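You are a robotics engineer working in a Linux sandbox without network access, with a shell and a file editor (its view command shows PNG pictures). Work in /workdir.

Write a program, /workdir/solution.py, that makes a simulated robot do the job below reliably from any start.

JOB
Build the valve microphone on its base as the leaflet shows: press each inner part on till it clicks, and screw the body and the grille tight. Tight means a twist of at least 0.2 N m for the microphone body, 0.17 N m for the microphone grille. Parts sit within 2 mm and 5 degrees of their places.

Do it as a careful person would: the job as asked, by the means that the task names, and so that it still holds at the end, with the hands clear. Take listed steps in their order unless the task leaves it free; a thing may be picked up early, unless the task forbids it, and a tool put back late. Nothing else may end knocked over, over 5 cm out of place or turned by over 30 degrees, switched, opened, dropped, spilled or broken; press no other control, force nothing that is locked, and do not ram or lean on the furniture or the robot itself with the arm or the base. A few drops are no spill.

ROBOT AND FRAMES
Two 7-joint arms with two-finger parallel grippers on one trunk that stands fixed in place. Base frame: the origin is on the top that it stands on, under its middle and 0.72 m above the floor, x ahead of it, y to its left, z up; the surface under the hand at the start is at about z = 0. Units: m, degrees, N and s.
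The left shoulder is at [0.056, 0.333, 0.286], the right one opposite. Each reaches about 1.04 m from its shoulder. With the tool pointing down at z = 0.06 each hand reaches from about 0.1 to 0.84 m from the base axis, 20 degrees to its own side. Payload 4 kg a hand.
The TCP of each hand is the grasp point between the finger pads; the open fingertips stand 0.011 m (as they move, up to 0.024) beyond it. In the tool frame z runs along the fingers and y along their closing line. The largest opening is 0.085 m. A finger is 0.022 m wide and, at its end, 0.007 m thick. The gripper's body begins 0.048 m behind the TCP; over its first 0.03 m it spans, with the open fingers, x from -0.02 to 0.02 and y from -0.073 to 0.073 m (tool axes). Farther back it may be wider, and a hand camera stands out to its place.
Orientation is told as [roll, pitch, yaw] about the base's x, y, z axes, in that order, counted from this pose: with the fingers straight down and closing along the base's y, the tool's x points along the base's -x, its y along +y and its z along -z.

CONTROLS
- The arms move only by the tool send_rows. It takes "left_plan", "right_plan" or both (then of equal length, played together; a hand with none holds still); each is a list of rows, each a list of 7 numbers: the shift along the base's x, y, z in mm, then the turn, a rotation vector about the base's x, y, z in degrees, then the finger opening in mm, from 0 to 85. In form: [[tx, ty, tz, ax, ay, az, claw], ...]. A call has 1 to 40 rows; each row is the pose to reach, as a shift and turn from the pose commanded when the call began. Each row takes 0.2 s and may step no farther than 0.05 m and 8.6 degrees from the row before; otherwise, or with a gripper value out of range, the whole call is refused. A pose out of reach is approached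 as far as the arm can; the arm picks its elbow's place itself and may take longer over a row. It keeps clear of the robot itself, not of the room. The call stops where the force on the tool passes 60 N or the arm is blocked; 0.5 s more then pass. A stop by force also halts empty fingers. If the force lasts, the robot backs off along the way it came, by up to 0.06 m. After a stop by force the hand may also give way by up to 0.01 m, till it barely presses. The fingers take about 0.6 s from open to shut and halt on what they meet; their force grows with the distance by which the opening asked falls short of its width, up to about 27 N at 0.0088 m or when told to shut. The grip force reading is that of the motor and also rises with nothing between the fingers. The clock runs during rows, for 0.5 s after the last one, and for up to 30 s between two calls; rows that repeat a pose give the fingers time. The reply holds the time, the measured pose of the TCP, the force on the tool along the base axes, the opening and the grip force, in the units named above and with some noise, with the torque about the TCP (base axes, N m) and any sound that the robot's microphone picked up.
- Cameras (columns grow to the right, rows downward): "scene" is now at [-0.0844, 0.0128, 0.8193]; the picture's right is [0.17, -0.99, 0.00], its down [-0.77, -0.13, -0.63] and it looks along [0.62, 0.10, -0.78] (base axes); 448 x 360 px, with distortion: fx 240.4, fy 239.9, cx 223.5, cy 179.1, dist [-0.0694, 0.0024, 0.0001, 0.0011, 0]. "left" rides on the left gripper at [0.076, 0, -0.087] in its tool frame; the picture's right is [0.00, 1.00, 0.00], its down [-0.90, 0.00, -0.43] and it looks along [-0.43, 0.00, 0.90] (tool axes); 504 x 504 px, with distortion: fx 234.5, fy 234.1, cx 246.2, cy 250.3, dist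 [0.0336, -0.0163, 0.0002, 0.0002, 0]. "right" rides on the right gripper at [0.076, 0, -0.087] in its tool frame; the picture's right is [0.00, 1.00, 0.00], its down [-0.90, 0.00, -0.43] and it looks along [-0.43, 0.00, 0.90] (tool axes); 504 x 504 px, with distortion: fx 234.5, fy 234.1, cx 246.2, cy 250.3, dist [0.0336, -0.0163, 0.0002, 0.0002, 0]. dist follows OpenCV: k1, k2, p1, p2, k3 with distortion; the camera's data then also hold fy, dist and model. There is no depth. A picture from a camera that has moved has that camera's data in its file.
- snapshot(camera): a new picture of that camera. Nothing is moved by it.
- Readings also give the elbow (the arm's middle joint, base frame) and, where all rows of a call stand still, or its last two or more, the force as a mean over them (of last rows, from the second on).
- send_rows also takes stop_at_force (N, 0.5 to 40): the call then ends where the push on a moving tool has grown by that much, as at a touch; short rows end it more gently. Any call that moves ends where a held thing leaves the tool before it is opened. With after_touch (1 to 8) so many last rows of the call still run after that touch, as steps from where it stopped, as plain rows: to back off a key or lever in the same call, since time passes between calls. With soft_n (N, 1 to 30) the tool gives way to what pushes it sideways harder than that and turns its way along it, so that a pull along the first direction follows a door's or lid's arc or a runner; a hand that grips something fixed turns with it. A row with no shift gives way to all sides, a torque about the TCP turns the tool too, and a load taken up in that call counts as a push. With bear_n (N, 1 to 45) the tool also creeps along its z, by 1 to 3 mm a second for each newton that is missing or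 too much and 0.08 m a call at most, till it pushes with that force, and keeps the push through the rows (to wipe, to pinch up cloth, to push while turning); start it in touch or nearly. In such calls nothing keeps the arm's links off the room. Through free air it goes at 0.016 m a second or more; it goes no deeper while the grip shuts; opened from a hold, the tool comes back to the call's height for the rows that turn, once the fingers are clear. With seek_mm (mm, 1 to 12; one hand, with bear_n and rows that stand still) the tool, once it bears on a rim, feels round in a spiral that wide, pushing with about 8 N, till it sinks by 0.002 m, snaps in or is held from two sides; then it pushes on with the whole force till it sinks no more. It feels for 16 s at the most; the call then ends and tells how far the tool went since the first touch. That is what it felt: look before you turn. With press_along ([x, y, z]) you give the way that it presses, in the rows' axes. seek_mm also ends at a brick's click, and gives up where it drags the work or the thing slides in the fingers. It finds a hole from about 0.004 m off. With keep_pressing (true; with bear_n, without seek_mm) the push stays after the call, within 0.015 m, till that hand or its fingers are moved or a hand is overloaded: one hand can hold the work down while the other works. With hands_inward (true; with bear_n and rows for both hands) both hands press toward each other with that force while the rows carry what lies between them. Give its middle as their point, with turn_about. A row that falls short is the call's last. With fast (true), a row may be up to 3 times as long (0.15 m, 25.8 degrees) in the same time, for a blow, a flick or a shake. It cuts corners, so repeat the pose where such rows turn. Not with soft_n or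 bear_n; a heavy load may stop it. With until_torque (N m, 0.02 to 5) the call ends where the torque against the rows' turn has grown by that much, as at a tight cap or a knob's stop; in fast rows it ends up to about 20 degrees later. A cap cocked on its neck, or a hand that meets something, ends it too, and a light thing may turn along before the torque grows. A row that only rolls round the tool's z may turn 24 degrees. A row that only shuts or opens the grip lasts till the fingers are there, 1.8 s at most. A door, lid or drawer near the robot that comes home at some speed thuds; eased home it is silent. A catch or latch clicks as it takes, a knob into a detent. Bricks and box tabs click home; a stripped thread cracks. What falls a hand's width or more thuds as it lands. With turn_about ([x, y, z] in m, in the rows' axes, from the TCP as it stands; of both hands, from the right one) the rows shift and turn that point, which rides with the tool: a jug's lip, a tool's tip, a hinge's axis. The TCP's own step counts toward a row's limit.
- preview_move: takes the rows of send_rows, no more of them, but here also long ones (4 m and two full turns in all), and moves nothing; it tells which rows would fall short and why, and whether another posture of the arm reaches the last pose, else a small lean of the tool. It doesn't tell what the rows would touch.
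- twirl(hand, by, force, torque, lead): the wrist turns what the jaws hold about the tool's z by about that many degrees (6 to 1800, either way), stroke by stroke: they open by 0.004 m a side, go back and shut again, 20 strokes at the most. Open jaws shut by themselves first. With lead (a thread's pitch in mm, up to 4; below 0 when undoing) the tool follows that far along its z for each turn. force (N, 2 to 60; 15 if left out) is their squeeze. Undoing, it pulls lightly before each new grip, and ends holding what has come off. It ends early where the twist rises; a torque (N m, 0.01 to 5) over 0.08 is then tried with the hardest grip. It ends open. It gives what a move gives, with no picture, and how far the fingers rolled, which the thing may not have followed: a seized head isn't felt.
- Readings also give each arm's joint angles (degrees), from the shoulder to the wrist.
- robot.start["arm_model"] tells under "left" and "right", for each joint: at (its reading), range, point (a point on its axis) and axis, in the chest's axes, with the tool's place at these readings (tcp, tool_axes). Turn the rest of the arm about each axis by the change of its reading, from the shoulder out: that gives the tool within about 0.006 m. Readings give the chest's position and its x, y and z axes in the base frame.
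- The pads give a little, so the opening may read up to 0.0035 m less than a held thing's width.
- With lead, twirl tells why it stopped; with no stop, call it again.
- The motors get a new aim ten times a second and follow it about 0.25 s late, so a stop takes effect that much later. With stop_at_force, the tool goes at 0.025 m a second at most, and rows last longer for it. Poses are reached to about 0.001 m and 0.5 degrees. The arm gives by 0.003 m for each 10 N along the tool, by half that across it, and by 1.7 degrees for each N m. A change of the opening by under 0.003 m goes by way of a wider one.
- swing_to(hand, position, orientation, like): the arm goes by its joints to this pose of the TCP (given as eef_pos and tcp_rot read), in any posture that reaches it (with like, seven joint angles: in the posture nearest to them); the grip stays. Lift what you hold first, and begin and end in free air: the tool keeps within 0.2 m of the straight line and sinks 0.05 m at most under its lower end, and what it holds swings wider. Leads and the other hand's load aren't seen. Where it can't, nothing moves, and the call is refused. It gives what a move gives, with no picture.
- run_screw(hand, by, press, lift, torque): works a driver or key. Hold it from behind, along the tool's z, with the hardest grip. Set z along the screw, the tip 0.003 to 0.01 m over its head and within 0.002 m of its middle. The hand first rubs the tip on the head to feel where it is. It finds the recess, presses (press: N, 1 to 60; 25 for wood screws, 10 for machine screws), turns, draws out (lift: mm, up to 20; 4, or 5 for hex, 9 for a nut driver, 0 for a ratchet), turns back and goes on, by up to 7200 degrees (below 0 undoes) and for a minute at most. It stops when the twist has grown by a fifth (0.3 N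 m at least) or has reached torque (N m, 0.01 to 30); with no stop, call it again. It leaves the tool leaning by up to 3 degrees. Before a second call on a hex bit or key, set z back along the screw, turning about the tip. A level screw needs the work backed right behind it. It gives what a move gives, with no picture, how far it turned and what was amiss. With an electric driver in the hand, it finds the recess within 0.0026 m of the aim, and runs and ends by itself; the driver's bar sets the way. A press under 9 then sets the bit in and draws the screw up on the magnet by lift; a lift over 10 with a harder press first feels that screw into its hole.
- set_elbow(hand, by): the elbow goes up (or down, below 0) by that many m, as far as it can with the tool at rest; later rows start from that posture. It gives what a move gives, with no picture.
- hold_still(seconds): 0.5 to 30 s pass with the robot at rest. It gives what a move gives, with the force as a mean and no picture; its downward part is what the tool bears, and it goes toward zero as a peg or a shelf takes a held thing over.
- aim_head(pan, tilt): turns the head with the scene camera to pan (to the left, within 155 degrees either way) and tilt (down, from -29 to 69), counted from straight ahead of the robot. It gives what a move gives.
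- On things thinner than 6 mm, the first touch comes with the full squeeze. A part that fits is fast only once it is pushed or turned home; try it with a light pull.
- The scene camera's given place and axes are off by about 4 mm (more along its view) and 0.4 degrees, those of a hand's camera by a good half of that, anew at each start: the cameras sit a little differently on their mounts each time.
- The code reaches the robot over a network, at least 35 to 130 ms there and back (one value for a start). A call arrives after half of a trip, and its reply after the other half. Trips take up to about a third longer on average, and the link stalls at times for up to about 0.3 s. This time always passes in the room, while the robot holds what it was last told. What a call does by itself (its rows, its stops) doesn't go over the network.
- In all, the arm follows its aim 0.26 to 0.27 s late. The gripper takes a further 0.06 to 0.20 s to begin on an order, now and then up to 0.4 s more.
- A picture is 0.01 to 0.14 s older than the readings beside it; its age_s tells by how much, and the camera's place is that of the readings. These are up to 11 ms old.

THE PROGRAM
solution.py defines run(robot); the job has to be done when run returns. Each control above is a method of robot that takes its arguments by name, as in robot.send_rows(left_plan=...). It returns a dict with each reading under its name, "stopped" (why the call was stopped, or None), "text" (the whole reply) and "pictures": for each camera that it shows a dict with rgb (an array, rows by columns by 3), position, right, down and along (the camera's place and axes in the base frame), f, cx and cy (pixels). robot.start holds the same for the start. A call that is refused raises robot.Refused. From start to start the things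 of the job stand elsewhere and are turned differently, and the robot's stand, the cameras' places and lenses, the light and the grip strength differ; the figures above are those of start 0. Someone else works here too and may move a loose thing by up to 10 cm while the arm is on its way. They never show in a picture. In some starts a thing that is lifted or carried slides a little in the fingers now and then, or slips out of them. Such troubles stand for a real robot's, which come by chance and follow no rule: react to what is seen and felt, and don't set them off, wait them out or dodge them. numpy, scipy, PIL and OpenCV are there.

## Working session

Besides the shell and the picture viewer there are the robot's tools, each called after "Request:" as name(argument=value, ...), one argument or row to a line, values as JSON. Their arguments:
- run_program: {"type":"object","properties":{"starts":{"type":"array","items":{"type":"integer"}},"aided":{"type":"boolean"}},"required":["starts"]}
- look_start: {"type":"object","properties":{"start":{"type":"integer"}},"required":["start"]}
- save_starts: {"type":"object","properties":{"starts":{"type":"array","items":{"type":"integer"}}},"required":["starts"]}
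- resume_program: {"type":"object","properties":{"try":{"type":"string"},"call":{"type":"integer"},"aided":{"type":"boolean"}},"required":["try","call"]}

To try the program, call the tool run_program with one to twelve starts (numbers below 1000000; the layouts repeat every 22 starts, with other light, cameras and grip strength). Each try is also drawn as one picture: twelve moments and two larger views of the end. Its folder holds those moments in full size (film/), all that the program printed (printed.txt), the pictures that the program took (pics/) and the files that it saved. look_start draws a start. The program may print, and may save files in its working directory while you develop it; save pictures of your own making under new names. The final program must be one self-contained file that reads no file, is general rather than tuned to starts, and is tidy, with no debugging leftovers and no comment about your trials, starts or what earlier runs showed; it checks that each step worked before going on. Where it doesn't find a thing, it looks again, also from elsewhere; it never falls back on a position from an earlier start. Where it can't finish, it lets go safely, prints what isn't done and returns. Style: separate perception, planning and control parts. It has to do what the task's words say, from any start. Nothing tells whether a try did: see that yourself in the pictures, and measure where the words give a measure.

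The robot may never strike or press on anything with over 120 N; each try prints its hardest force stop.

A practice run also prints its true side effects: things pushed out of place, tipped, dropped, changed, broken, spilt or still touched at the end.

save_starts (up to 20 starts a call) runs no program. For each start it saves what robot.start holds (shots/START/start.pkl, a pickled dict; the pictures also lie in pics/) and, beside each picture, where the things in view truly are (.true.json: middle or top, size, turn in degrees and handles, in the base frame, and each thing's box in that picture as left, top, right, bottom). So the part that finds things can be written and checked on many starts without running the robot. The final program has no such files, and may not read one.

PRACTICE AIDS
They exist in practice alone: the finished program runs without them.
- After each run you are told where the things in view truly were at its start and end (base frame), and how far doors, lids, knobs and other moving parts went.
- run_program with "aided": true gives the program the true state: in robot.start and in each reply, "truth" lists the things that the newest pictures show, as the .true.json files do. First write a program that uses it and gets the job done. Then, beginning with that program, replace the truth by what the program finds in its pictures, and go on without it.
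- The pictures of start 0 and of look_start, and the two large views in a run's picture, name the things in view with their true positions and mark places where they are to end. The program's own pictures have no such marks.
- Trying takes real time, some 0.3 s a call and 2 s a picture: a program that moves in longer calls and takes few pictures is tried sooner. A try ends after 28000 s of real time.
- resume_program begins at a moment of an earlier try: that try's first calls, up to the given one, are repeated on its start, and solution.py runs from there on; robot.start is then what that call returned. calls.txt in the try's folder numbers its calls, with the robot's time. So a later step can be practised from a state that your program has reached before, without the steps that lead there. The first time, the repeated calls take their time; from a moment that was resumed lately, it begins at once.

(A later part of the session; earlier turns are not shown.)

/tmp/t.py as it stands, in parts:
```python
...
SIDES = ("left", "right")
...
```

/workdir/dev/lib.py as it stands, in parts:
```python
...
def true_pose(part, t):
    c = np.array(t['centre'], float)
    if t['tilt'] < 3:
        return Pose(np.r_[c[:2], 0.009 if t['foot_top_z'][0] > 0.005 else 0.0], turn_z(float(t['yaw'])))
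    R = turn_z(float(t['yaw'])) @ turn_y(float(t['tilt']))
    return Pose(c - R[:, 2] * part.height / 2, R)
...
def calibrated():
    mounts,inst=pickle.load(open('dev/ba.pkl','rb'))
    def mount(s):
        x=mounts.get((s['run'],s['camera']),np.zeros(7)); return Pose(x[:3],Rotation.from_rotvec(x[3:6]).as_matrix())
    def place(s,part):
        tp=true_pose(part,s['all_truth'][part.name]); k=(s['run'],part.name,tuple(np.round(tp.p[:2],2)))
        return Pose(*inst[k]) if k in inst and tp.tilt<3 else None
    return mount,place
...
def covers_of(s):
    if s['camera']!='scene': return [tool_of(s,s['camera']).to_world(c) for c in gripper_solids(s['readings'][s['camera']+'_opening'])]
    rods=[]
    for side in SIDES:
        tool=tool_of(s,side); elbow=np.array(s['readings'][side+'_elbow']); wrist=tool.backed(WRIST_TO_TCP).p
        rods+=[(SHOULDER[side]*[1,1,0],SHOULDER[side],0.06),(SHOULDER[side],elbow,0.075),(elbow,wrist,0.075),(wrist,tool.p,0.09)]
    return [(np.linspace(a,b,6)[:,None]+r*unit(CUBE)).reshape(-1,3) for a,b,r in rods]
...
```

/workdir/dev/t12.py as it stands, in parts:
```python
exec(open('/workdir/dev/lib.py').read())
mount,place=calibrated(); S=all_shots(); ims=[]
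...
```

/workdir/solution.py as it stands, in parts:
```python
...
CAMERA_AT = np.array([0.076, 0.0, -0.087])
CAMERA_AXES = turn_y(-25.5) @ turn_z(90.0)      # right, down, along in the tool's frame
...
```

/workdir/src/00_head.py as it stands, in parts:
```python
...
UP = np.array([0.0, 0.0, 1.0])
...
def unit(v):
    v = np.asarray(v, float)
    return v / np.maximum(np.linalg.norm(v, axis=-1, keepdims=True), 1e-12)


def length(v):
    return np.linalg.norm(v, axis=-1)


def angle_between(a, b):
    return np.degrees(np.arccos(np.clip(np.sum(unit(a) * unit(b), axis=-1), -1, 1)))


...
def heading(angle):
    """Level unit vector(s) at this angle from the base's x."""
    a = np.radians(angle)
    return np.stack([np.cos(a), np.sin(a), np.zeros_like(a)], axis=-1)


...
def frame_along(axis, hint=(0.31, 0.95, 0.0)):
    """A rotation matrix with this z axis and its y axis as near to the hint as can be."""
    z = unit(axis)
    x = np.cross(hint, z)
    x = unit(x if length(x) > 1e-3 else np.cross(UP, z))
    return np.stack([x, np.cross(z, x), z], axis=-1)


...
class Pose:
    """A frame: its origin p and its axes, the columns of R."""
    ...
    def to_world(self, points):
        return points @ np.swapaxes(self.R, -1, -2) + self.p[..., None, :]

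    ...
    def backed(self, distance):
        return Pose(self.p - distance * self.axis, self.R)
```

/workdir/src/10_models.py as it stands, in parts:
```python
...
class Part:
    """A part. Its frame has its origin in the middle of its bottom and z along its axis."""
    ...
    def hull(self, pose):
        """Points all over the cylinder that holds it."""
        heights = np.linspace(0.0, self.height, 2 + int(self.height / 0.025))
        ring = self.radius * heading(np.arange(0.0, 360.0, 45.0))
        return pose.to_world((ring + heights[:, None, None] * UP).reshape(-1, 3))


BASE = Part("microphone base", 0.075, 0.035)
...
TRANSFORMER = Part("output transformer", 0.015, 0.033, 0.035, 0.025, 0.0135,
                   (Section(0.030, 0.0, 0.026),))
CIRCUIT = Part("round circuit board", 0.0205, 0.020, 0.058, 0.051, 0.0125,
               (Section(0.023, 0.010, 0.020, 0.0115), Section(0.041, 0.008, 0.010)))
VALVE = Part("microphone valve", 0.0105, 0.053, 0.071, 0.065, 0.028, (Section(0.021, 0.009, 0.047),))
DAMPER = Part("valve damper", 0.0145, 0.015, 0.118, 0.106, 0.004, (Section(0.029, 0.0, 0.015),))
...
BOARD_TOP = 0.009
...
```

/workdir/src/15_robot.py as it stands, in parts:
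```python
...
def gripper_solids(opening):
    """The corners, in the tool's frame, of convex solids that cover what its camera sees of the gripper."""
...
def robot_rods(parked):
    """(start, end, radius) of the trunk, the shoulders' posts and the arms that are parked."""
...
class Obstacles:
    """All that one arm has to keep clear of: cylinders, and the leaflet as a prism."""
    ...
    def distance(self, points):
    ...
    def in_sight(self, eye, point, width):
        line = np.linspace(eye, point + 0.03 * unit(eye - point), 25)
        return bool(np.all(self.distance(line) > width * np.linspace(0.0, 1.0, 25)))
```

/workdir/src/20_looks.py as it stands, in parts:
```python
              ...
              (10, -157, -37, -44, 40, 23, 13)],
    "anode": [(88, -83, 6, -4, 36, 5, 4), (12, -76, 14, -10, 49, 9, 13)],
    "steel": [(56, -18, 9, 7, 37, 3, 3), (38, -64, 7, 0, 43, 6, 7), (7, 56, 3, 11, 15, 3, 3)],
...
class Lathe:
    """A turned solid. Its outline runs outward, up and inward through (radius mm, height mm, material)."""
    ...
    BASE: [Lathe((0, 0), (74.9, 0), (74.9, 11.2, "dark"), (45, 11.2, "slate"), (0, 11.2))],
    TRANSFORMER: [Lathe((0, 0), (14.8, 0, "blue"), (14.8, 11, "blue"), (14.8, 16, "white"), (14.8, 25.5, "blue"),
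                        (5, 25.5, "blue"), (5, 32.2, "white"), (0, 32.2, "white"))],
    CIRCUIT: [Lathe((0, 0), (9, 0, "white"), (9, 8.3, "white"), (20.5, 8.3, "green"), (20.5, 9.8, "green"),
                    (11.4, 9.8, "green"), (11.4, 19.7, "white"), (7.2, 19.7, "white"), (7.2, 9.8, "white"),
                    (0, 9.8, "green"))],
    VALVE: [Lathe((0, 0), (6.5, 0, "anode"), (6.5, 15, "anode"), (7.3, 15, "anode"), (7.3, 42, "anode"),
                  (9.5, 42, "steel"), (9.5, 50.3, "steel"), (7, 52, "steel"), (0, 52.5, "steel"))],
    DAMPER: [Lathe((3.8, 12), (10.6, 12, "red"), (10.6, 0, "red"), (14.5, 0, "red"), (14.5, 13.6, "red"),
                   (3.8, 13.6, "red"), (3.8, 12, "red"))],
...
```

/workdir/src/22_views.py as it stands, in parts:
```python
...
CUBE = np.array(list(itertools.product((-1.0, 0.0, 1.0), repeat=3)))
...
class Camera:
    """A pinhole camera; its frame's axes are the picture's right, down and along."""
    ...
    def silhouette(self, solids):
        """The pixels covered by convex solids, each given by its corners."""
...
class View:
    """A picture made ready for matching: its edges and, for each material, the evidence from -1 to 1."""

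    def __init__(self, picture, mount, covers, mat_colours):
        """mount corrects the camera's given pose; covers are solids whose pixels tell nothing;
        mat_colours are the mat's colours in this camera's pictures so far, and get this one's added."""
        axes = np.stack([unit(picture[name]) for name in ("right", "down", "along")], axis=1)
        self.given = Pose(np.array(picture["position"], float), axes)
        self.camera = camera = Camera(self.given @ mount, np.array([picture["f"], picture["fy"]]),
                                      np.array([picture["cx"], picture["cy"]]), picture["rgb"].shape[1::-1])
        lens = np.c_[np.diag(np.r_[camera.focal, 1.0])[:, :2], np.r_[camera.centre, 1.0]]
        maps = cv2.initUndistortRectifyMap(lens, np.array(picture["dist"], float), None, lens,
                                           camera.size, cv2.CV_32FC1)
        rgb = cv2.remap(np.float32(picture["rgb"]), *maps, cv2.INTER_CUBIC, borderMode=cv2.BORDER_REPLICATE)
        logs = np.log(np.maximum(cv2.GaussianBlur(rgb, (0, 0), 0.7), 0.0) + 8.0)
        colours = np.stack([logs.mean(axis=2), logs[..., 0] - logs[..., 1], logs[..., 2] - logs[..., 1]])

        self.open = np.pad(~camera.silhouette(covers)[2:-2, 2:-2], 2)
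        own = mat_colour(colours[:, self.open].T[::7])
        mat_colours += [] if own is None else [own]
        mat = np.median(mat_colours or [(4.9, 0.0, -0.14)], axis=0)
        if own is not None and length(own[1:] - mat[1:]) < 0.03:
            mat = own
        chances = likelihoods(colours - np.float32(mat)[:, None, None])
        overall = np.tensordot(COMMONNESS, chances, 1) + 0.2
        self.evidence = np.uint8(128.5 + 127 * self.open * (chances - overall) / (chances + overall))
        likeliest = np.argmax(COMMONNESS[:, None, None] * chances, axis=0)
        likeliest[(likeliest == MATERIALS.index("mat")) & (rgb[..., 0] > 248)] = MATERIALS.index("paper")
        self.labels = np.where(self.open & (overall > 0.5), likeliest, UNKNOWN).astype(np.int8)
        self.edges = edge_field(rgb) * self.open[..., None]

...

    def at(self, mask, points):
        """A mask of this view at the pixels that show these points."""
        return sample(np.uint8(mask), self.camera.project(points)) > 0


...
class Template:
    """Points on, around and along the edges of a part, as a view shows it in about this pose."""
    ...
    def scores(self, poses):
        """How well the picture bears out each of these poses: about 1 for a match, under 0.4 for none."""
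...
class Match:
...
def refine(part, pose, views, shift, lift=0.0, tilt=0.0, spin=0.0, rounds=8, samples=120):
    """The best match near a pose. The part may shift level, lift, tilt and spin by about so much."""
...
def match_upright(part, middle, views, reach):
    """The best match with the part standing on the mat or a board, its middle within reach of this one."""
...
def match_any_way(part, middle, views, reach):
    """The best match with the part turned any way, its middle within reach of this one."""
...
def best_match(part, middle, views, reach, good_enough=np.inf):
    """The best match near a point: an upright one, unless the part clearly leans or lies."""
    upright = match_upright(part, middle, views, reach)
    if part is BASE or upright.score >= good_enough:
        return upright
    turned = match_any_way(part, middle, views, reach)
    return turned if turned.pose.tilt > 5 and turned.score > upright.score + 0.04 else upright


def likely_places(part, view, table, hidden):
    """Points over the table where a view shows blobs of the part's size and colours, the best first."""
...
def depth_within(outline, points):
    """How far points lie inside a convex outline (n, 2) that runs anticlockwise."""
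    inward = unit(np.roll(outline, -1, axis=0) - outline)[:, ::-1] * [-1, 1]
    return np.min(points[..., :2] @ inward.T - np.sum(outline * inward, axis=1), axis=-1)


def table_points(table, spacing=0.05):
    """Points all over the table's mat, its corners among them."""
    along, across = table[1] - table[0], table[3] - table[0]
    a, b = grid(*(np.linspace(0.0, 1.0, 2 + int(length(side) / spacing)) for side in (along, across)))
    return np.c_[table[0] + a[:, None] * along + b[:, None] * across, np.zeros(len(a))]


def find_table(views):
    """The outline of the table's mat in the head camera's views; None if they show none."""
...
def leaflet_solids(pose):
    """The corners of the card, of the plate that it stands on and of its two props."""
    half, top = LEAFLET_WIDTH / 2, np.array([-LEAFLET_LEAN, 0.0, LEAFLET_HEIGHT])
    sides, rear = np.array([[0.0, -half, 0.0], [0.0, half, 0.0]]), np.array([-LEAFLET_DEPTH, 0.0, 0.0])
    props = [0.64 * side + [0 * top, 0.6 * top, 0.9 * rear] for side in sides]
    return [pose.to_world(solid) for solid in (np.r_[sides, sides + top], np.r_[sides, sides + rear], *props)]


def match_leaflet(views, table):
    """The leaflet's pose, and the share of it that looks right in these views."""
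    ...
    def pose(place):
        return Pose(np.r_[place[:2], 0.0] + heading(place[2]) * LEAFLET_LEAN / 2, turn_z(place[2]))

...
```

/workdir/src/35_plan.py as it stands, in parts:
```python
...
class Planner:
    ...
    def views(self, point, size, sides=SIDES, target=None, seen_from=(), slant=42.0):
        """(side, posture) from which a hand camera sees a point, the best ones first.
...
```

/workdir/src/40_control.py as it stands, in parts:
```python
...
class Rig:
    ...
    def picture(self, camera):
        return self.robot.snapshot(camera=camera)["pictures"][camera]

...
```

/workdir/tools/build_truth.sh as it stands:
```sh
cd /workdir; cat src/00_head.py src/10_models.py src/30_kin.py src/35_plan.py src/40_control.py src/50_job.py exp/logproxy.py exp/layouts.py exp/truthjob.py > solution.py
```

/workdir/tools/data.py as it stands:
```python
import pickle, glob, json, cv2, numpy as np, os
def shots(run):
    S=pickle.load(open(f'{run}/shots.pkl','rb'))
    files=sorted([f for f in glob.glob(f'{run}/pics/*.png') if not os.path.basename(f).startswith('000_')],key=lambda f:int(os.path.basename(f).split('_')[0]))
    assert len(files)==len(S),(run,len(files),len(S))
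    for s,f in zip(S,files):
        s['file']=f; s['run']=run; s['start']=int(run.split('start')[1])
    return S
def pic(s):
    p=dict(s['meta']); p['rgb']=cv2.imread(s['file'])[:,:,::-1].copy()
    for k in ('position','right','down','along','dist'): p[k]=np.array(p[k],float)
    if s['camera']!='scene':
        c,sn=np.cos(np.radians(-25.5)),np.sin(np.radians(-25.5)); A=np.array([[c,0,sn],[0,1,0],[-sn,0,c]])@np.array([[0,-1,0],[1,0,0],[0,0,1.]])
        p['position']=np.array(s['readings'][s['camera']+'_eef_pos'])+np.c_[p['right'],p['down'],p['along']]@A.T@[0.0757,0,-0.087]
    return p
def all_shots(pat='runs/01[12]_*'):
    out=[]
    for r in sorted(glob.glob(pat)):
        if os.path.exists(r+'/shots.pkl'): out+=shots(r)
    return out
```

View /workdir/view/m.png

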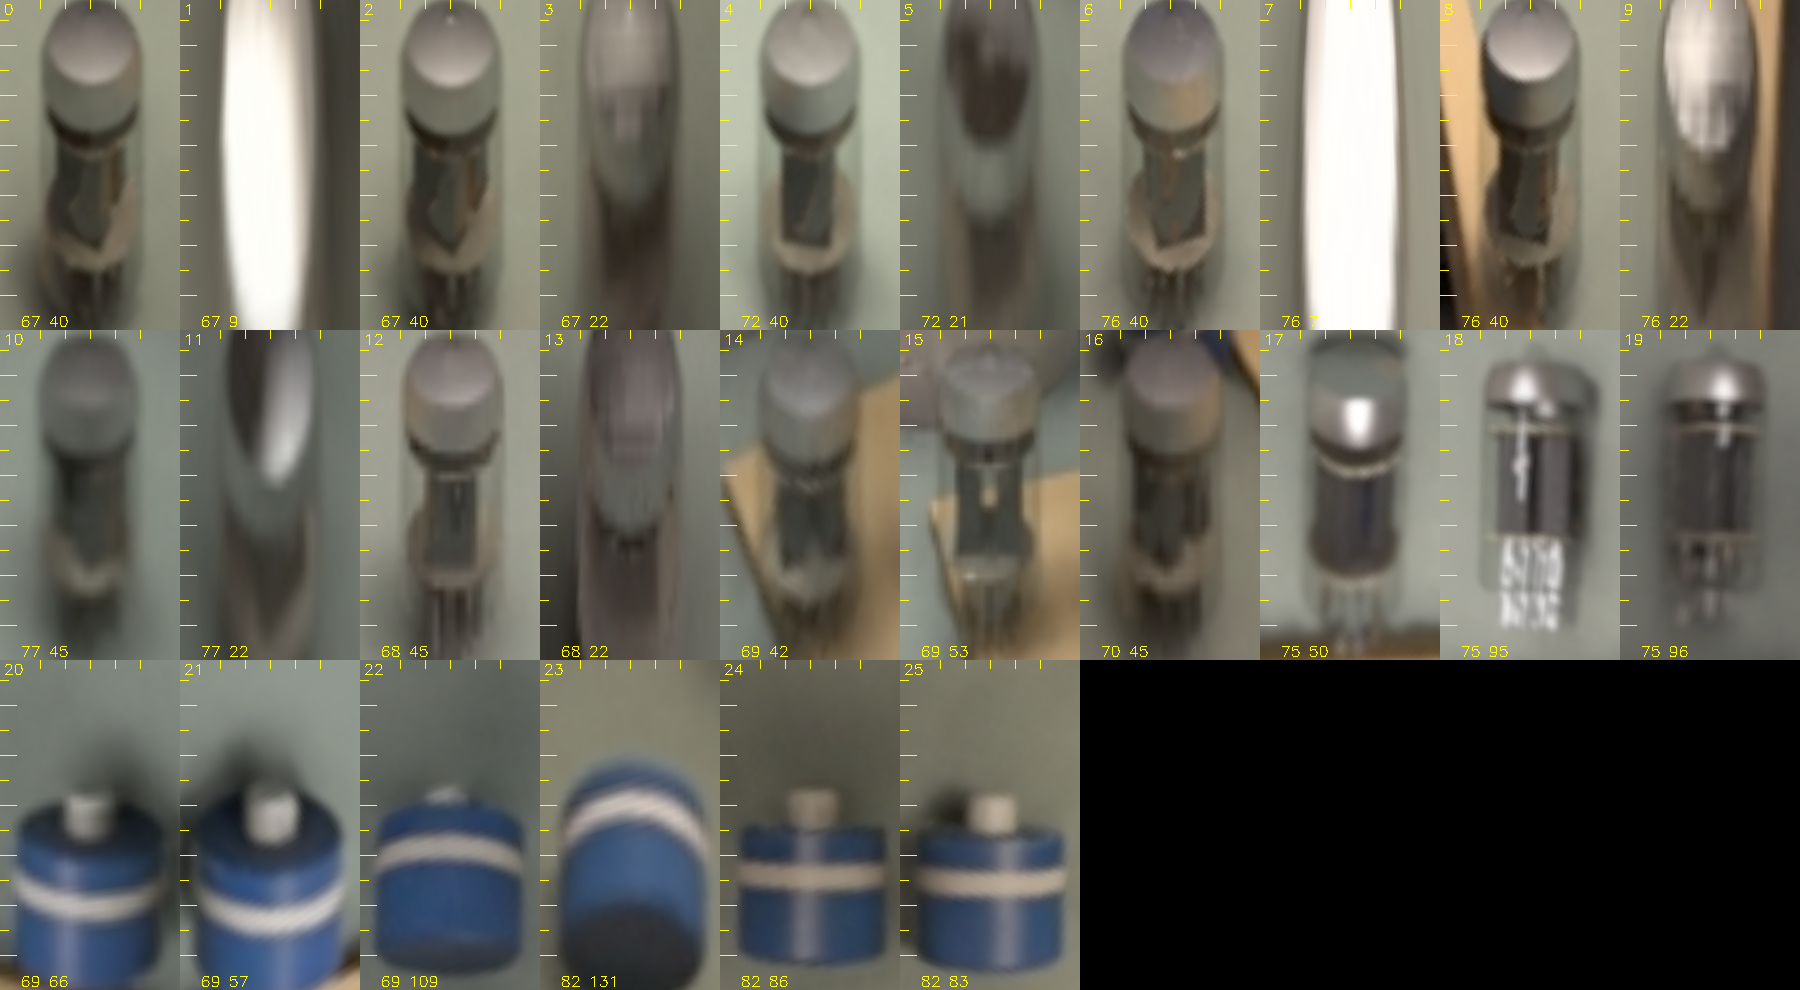

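```bash
cd /workdir && cat > dev/t13.py <<'E'
exec(open('/workdir/dev/lib.py').read())
mount,place=calibrated(); S=all_shots(); part=(TRANSFORMER,VALVE)[int(sys.argv[1])]; groups={}
for s in S:
    if s['tag'] in ('look '+part.name,'pre '+part.name):
        t=s['all_truth'][part.name]; groups.setdefault((s['run'],tuple(np.round(t['centre'],2))),[]).append(s)
G=[]
for (run,c),L in groups.items():
    t=L[0]['all_truth'][part.name]; V=[View(pic(s),mount(s),covers_of(s),[]) for s in L[:3]]; c=np.array(t['centre'])
    if t['tilt']<3: pose=true_pose(part,t); G.append([V,pose,0])
    elif t['tilt']>80:
        a=match_any_way(part,c,V,0.005).pose; ax=unit(a.axis*[1,1,0]); ax=max((heading(t['yaw']+90.0),heading(t['yaw']-90.0)),key=lambda h:h@ax)
        G.append([V,Pose(c-ax*part.height/2,frame_along(ax)),1])
def trafo(r,b0,b1,h,pr,ph): return [Lathe((0,0),(r,0,"dark"),(r,b0,"blue"),(r,b1,"white"),(r,h,"blue"),(pr,h,"blue"),(pr,ph,"white"),(0,ph,"white"))]
def valve(rp,z1,rm,ra,z2,z3,rc,z4,rt,z5): return [Lathe((0,0),(rp,0,"anode"),(rp,z1,"anode"),(rm,z1,"anode"),(rm,z1+0.6,"beige"),(ra,z1+0.6,"beige"),(ra,z2,"anode"),(rm,z2,"anode"),(rm,z3,"anode"),(rc,z3,"steel"),(rc,z4,"steel"),(rt,z5,"steel"),(0,z5+0.3,"steel"))]
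f,x=(trafo,np.array([14.8,14,18.5,26,5,33.])) if part is TRANSFORMER else (valve,np.array([6,17,9,6.5,39,44,9.7,50,7,52.]))
def total(x=None):
    if x is not None: SHAPES[part]=f(*x)
    r=[np.mean([Template(part,p,v).scores(Pose(p.p[None],p.R[None]))[0] for v in V]) for V,p,l in G]
    w=np.array([3 if l else 1 for _,_,l in G]); return np.average(r,weights=w),np.array(r)
def repose():
    for g in G: g[1]=refine(part,g[1],g[0],0.0004,rounds=3).pose
print('old',total()); best=total(x)[0]; print('start',total(x))
for it,step in enumerate((1,0.5,0.5,0.25)):
    total(x); repose(); best=total(x)[0]
    for i in range(len(x)):
        for d in (step,-step):
            for k in range(3):
                y=x.copy(); y[i]+=d; s=total(y)[0]
                if s>best+0.0005: best,x=s,y
                else: break
    print(it,round(best,3),x,flush=True)
print(total(x),[l for _,_,l in G])
E
(python3 dev/t13.py 0 > dev/a.txt & python3 dev/t13.py 1 > dev/b.txt; wait); cat dev/a.txt dev/b.txt
```

```text
old (np.float64(0.9220093562742839), array([1.03, 1.06, 1.05, 0.89, 1.  , 0.97, 0.99, 0.7 , 0.94, 0.97, 1.07, 0.97, 0.76, 1.11, 1.  , 1.03]))
start (np.float64(0.9820929242513877), array([1.08, 1.08, 1.09, 0.93, 1.04, 0.99, 1.02, 0.85, 0.94, 1.  , 1.1 , 0.97, 0.88, 1.14, 1.03, 1.05]))
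0 1.019 [14.8 14.  18.5 25.   5.  32. ]
1 1.027 [14.8 14.  19.  25.   5.  31.5]
2 1.028 [14.8 14.  19.  25.5  5.  31.5]
3 1.03 [14.8  14.   19.   25.5   4.75 31.5 ]
(np.float64(1.0302079748689146), array([1.12, 1.14, 1.15, 0.98, 1.09, 1.01, 1.04, 0.89, 1.04, 1.08, 1.15, 0.99, 0.88, 1.24, 1.16, 1.11])) [0, 0, 0, 0, 0, 0, 0, 1, 0, 0, 0, 0, 1, 0, 0, 0]
old (np.float64(0.610537450506547), array([0.73, 0.7 , 0.65, 0.79, 0.67, 0.72, 0.65, 0.63, 0.62, 0.67, 0.57, 0.31, 0.59, 0.72, 0.64, 0.71]))
start (np.float64(0.6317145118129557), array([0.75, 0.7 , 0.75, 0.74, 0.69, 0.7 , 0.67, 0.64, 0.63, 0.67, 0.61, 0.39, 0.57, 0.72, 0.65, 0.7 ]))
0 0.684 [ 6.  17.   9.   6.5 39.  44.   9.7 49.   9.  51. ]
1 0.697 [ 6.  17.   9.   7.  39.  44.   9.7 49.5  9.  51. ]
2 0.698 [ 6.  17.   9.   7.  39.  44.   9.7 49.5  9.  51. ]
3 0.712 [ 6.   17.    9.25  6.75 39.   43.75  9.7  49.5   8.75 51.5 ]
(np.float64(0.7120968643949391), array([0.86, 0.77, 0.81, 0.91, 0.79, 0.76, 0.74, 0.74, 0.72, 0.74, 0.68, 0.45, 0.65, 0.8 , 0.73, 0.77])) [0, 0, 0, 0, 0, 0, 0, 0, 0, 0, 0, 1, 0, 0, 0, 0]
```

```bash
cd /workdir && python3 - <<'E'
p='src/20_looks.py'; s=open(p).read()
i=s.index("    TRANSFORMER: [Lathe("); j=s.index("    CIRCUIT: [Lathe(")
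s=s[:i]+'''    TRANSFORMER: [Lathe((0, 0), (14.8, 0, "dark"), (14.8, 14, "blue"), (14.8, 19, "white"), (14.8, 25.5, "blue"),
                        (4.8, 25.5, "blue"), (4.8, 31.8, "white"), (0, 31.8, "white"))],
'''+s[j:]
i=s.index("    VALVE: [Lathe("); j=s.index("    DAMPER: [Lathe(")
s=s[:i]+'''    VALVE: [Lathe((0, 0), (6, 0), (6, 17, "anode"), (9.2, 17, "anode"), (9.2, 17.6), (6.7, 17.6, "beige"),
                  (6.7, 39, "anode"), (9.2, 39, "anode"), (9.2, 43.8, "anode"), (9.7, 43.8), (9.7, 49.5),
                  (8.7, 51.5, "steel"), (0, 51.8, "steel"))],
'''+s[j:]
s=s.replace('''"anode": [(88, -83, 6, -4, 36, 5, 4), (12, -76, 14, -10, 49, 9, 13)],''','''"anode": [(65, -83, 6, -4, 36, 5, 4), (25, -90, 8, 7, 30, 4, 5), (10, -76, 14, -10, 49, 9, 13)],''')
open(p,'w').write(s)
p='src/22_views.py'; s=open(p).read()
s=s.replace('''    turned = match_any_way(part, middle, views, reach)
    return turned if turned.pose.tilt > 5 and turned.score > upright.score + 0.04 else upright
''','''    turned = match_any_way(part, middle, views, reach)
    topples = part.height > 2.5 * part.radius
    margin = 0.16 if topples and turned.pose.tilt < 60 else 0.04
    return turned if turned.pose.tilt > 5 and turned.score > upright.score + margin else upright
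''')
open(p,'w').write(s)
E
cat > dev/t11b.py <<'E'
import re,collections,numpy as np
D=collections.defaultdict(list)
for l in open('/workdir/dev/t11_0.txt'):
    f=lambda t:np.array(t.split(),float)
    m=re.search(r'^\d+ (\S+).*up \[(.*?)\] z(\S+) err\[(.*?)\] \| any \[(.*?)\] tilt (\S+) err\[(.*?)\] low (\S+) +(\S+)s',l)
    u,a=f(m[2]),f(m[5]); D[m[1]].append((u.min(),a.mean()-u.mean(),float(m[6]),np.hypot(*f(m[4])),abs(float(m[3])),float(m[9])))
    if (a.mean()-u.mean()>0.03 and float(m[6])>5) or abs(float(m[3]))>2 or u.min()<0.55: print(l.strip())
for k,v in D.items():
    v=np.array(v); print(k,len(v),'min score',v[:,0].min().round(2),'gain',np.percentile(v[:,1],[0,50,100]).round(2),'tilt',np.percentile(v[:,2],[50,90,100]).round(1),'err',np.percentile(v[:,3],[50,100]).round(1),'t',v[:,5].mean().round(1))
E
(python3 dev/t11.py 0 > dev/t11_0.txt & python3 dev/t11.py 1 | grep -E 'valve|transf'; wait); python3 dev/t11b.py
```

```text
69 transformer tilt 90 | up [0.43 0.47] z-15 err[-1.6 -5. ] | any [0.86 0.9 ] tilt 90.7 err[-0.5 -0.1 -0.2] low -0.1  1.8s | 1v 0.87 2 | 3v [0.86 0.9  0.92] d0.9
70 transformer tilt 22 | up [0.62 0.63] z-5 err[ 0.3 -2.2] | any [0.97 0.86] tilt 19.9 err[-0.3 -0.   0.6] low 0.1  1.7s | 1v 0.98 0 | 3v [0.98 0.86 0.95] d0.7
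75 valve       tilt 90 | up [ 0.19 -0.04] z-10 err[-5.3  2.1] | any [0.58 0.49] tilt 90.1 err[-0.1  0.8  0.2] low 0.5  1.8s | 1v 0.73 139 | 3v [0.58 0.49 0.57] d0.3
82 transformer tilt 90 | up [0.53 0.51] z-15 err[ 4.1 -2.5] | any [0.99 0.9 ] tilt 87.6 err[-0.2  0.8 -0.3] low -0.8  1.7s | 1v 1.00 4 | 3v [0.98 0.88 0.79] d1.1
86 transformer tilt 20 | up [0.56 0.83] z-4 err[-2.2  1.1] | any [1.09 1.1 ] tilt 19.0 err[0.1 0.1 0.1] low -0.3  1.4s | 1v 1.10 2 | 3v [1.09 1.1  1.16] d0.3
68 capsule     tilt  0 | up [1.02 1.2 ] z-0 err[0.2 0.2] | any [1.11 1.2 ] tilt 16.4 err[-1.1 -1.1  0.3] low -0.4  2.4s
70 capsule     tilt  0 | up [1.12 1.22] z-0 err[ 0.3 -0.2] | any [1.17 1.24] tilt 12.6 err[-1.3  0.6 -0.2] low -1.0  2.5s
79 capsule     tilt  0 | up [0.78 1.05] z0 err[ 0.1 -0.6] | any [0.81 1.09] tilt 13.9 err[ 1.1  0.7 -0.1] low 8.1  3.8s
82 capsule     tilt  0 | up [0.74 1.11] z-0 err[-0.4  0.1] | any [0.86 1.15] tilt 48.3 err[-4.3 -4.1  1.4] low 4.9  3.6s
transformer 14 min score 0.91 gain [0.   0.02 0.06] tilt [1.1 2.1 2.4] err [0.4 0.9] t 1.7
board 14 min score 0.82 gain [0.   0.01 0.01] tilt [1.2 1.9 2.2] err [0.4 0.8] t 1.8
valve 15 min score 0.66 gain [-0.01  0.    0.03] tilt [  0.5   1.3 150.7] err [0.4 0.9] t 1.6
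damper 14 min score 1.03 gain [0.   0.01 0.03] tilt [0.8 1.6 2.1] err [0.5 0.8] t 1.8
body 10 min score 0.99 gain [0.   0.01 0.01] tilt [0.2 0.2 0.3] err [0.3 0.6] t 1.6
mount 9 min score 0.89 gain [0.   0.   0.01] tilt [0.5 0.7 0.8] err [0.4 0.7] t 1.8
capsule 9 min score 0.74 gain [0.02 0.03 0.08] tilt [12.6 22.8 48.3] err [0.4 0.6] t 3.0
grille 10 min score 0.66 gain [-0.    0.01  0.02] tilt [0.3 0.4 0.5] err [0.3 0.6] t 1.5
```

```bash
cd /workdir && python3 - <<'E'
p='src/22_views.py'; s=open(p).read()
s=s.replace('''    topples = part.height > 2.5 * part.radius
    margin = 0.16 if topples and turned.pose.tilt < 60 else 0.04
    return turned if turned.pose.tilt > 5 and turned.score > upright.score + margin else upright
''','''    tilt = turned.pose.tilt
    unlikely = tilt > 120 or tilt < 60 and part.height > 2.5 * part.radius
    return turned if tilt > 5 and turned.score > upright.score + (0.15 if unlikely else 0.04) else upright
''')
i=s.index("    def __init__(self, picture, mount, covers, mat_colours):"); j=s.index("        lens = np.c_")
s=s[:i]+'''    def __init__(self, picture, pose, covers, mat_colours):
        """pose is the camera's; covers are solids whose pixels tell nothing;
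        mat_colours are the mat's colours in this camera's pictures so far, and get this one's added."""
        self.camera = camera = Camera(pose, np.array([picture["f"], picture["fy"]]),
                                      np.array([picture["cx"], picture["cy"]]), picture["rgb"].shape[1::-1])
'''+s[j:]
s=s.replace('''    def at(self, mask, points):''','''    def sight(self, point):
        """From a point to the camera."""
        return self.camera.pose.p - point

    def at(self, mask, points):''')
s+='''

def fit_mount(views, places):
    """The correction of a camera's pose that brings the places where its views show the base together.

    Also gives the base's place, and how far off the worst view remains.
    """
    rows, values = [], []
    for view, place in zip(views, places):
        R, sight = view.camera.pose.R, view.sight(place)
        weights = frame_along(sight).T * [[1.0], [1.0], [0.3]]
        rows.append(weights @ np.c_[-R, np.cross(sight, np.eye(3)) @ R, np.eye(3)[:, :2]])
        values.append(weights @ place)
    priors = np.eye(8)[:6] * 0.00015 / np.array([0.002, 0.002, 0.0045, 0.0035, 0.0035, 0.0035])[:, None]
    A, b = np.concatenate(rows + [priors]), np.concatenate(values + [np.zeros(6)])
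    x = np.linalg.lstsq(A, b, rcond=None)[0]
    return Pose(x[:3], Rotation.from_rotvec(x[3:6]).as_matrix()), np.r_[x[6:], 0.0], np.abs(A @ x - b).max()
'''
open(p,'w').write(s)

p='src/00_head.py'; s=open(p).read()
s=s.replace('''        return Pose(self.p - distance * self.axis, self.R)
''','''        return Pose(self.p - distance * self.axis, self.R)


def standing(place):
    return Pose(np.asarray(place, float), np.eye(3))
''')
open(p,'w').write(s)
E
cat > src/24_sight.py <<'E'


# =====================================================================================
# Perception: keeping track of things
# =====================================================================================

GONE, LIKELY, SURE = 0.25, 0.45, 0.8        # match scores
SEARCH_RANGE = 0.58                         # farther than this, the small parts may be overlooked


@dataclass
class Hint:
    """A place where one view seems to show a missing part."""
    part: Part
    match: Match
    view: View

    @property
    def middle(self):
        return self.part.middle(self.match.pose)


def rod_solids(rods):
    return [(np.linspace(start, end, 6)[:, None] + 1.1 * radius * unit(CUBE)).reshape(-1, 3)
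            for start, end, radius in rods]


class Sight:
    """Keeps the world up to date from the pictures that it is given."""

    def __init__(self, world):
        self.world = world
        self.mounts = {side: standing(np.zeros(3)) for side in SIDES}
        self.mat_colours = {camera: [] for camera in (*SIDES, "scene")}
        self.recent = deque(maxlen=8)       # the latest views from the hands
        self.hints, self.refuted = [], []
        self.last_seen = None               # where the part that was lost last had been
        self.cells = self.unsearched = None

    # ---- pictures

    @staticmethod
    def _axes(picture):
        return np.stack([unit(picture[name]) for name in ("right", "down", "along")], axis=1)

    def head_view(self, picture):
        pose = Pose(np.array(picture["position"], float), self._axes(picture))
        return View(picture, pose, rod_solids(robot_rods(SIDES)), self.mat_colours["scene"])

    def hand_view(self, picture, side, tcp, opening):
        axes = self._axes(picture)
        tool = Pose(tcp, axes @ CAMERA_AXES.T)
        pose = Pose(tcp + tool.R @ CAMERA_AT, axes) @ self.mounts[side]
        view = View(picture, pose, [tool.to_world(solid) for solid in gripper_solids(opening)],
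                    self.mat_colours[side])
        view.side = side
        self.recent.append(view)
        return view

    # ---- the room and the cameras

    def read_room(self, views):
        """Finds the table, the leaflet and the base in views from the head; True if all are there."""
        table = find_table(views)
        if table is None:
            return False
        leaflet, share = match_leaflet(views, table)
        if share < 0.8:
            return False
        self.world.table, self.world.leaflet = table, leaflet
        self.cells = table_points(table) + 0.02 * UP
        self.search_anew()
        return any(self.find_base(view) for view in views[::-1])

    def find_base(self, view):
        hidden = view.camera.silhouette(leaflet_solids(self.world.leaflet))
        matches = [match_upright(BASE, place, [view], 0.015)
                   for place in likely_places(BASE, view, self.world.table, hidden)[:5]]
        best = max(matches, key=lambda match: match.score, default=None)
        if best is not None and best.score > 0.65:
            self.world.places[BASE] = best.pose
        return BASE in self.world.places

    def calibrate(self, views):
        """Learns how a hand's camera sits from its views of the base; False if they do not agree."""
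        matches = [refine(BASE, self.world.places[BASE], [view], 0.008, 0.005) for view in views]
        matches = [refine(BASE, match.pose, [view], 0.001, 0.002) for match, view in zip(matches, views)]
        correction, base, misfit = fit_mount(views, [match.pose.p for match in matches])
        if min(match.score for match in matches) < 0.6 or misfit > 0.001:
            return False
        side = views[0].side
        self.mounts[side] = self.mounts[side] @ correction
        self.world.places[BASE] = standing(base)
        for view in self.recent:
            if view.side == side:
                view.camera.pose = view.camera.pose @ correction
        return True

    # ---- parts whose place is known

    def lose(self, part):
        """Gives up a part's place: it has to be searched for again."""
        self.last_seen = self.world.places.pop(part).p
        self.search_anew()

    def shows(self, view, part, pose):
        """Whether nothing keeps a view from showing a part in this pose."""
        middle, eye = part.middle(pose), view.camera.pose.p
        return (length(eye - middle) < SEARCH_RANGE and view.at(view.open, part.hull(pose)).mean() > 0.9
                and Obstacles(self.world, view.side, without=(part,)).in_sight(eye, middle, 0.5 * part.radius))

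    def check(self, view):
        """Loses each loose part that a view ought to show close by and does not."""
        for part, pose in list(self.world.places.items()):
            if part is not BASE and length(view.sight(pose.p)) < 0.42 and self.shows(view, part, pose):
                if refine(part, pose, [view], 0.003, rounds=4).score < GONE:
                    self.lose(part)

    def locate(self, part, views):
        """Finds out exactly how a part stands, leans or lies; False if it is not there."""
        match = best_match(part, part.middle(self.world.places[part]), views, 0.005)
        return self._settle(part, match, match.score > LIKELY and match.scores.min() > 0.35)

    def follow(self, part, view):
        """Shifts a part's place to where one view shows it; False if it is not there."""
        rough = refine(part, self.world.places[part], [view], 0.003, spin=4)
        match = refine(part, rough.pose, [view], 0.0008, spin=2)
        return self._settle(part, match, match.score > (0.55 if part is BASE else 0.35))

    def _settle(self, part, match, good):
        if good:
            self.world.places[part] = match.pose
        else:
            self.lose(part)
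        return good

    # ---- missing parts

    def search_anew(self):
        self.unsearched, self.refuted = np.ones(len(self.cells), bool), []

    def search(self, view):
        """Looks for the missing parts in a view. A part is found once two views agree on it."""
        if BASE in self.world.missing and not self.find_base(view):
            return
        for hint in sorted(self.hints, key=lambda hint: -hint.match.score):
            if (hint in self.hints and angle_between(view.sight(hint.middle), hint.view.sight(hint.middle)) > 25
                    and self.shows(view, hint.part, hint.match.pose)):
                self._try_hint(hint, view)
        hidden = view.camera.silhouette(self._known_solids(view.side))
        for part in self.world.missing:
            self._gather_hints(part, view, hidden)
        self.unsearched &= ~(view.at(view.open & ~hidden, self.cells) & (length(view.sight(self.cells)) < SEARCH_RANGE))

    def refute(self, hint):
        if hint in self.hints:
            self.hints.remove(hint)
            self.refuted.append((hint.part, hint.middle))

    def _known_solids(self, side):
        world = self.world
        parts = [part.hull(pose) for part, pose in world.places.items() if part is not BASE]
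        stack = Part("stack", 0.03, world.stack_top).hull(world.places[BASE])
        card = [(solid[:, None] + 0.015 * CUBE).reshape(-1, 3) for solid in leaflet_solids(world.leaflet)]
        return parts + [stack] + card + rod_solids(robot_rods([OTHER[side]]))

    def _gather_hints(self, part, view, hidden):
        for place in likely_places(part, view, self.world.table, hidden)[:4]:
            known = [hint.middle for hint in self.hints if hint.part is part]
            known += [middle for other, middle in self.refuted if other is part]
            if any(hint.part is part and hint.match.score > SURE for hint in self.hints):
                return
            if length(view.sight(place)) < SEARCH_RANGE + 0.1 and all(length((place - k)[:2]) > 0.025 for k in known):
                match = best_match(part, place, [view], 0.006 + part.height / 10, good_enough=0.65)
                if match.score > LIKELY:
                    self.hints.append(Hint(part, match, view))

    def _try_hint(self, hint, view):
        part = hint.part
        match = best_match(part, hint.middle, [view, hint.view], 0.006, good_enough=SURE)
        middle = part.middle(match.pose)
        room = Obstacles(self.world, view.side, without=(BASE,)).distance(middle)
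        if match.score > 0.52 and match.scores.min() > 0.42 and room > 0.003:
            self.world.places[part] = match.pose
            self.hints = [other for other in self.hints
                          if other.part is not part and length(other.middle - middle) > part.radius]
        else:
            self.refute(hint)

    def least_searched(self):
        """The point on the table at which a look is most likely to turn up a missing part; None if none is."""
        cells = self.cells[self.unsearched]
        cells = cells[Obstacles(self.world, SIDES[0]).distance(cells) > 0.005]
        if not len(cells):
            return None
        centre, spread = (self.world.places[BASE].p, 0.3) if self.last_seen is None else (self.last_seen, 0.08)
        nearness = np.exp(-(length(cells[:, None] - cells) / 0.15) ** 2)
        best = cells[np.argmax(nearness @ np.exp(-length(cells - centre) / spread))]
        self.unsearched &= length(self.cells - best) > 0.06
        return best

    # ---- free room

    def seen_free(self, points):
        """Whether a recent view has shown the mat or a board right through these points."""
        flat = points.reshape(-1, 3)
        free = np.zeros(len(flat), bool)
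        for view in self.recent:
            free |= view.at(view.floor == 1, flat) | view.at(view.floor == 2, flat) & (flat[:, 2] > BOARD_TOP)
        return (free & (depth_within(self.world.table, flat) > 0)).reshape(points.shape[:-1])
E
```

```text
(no output)
```

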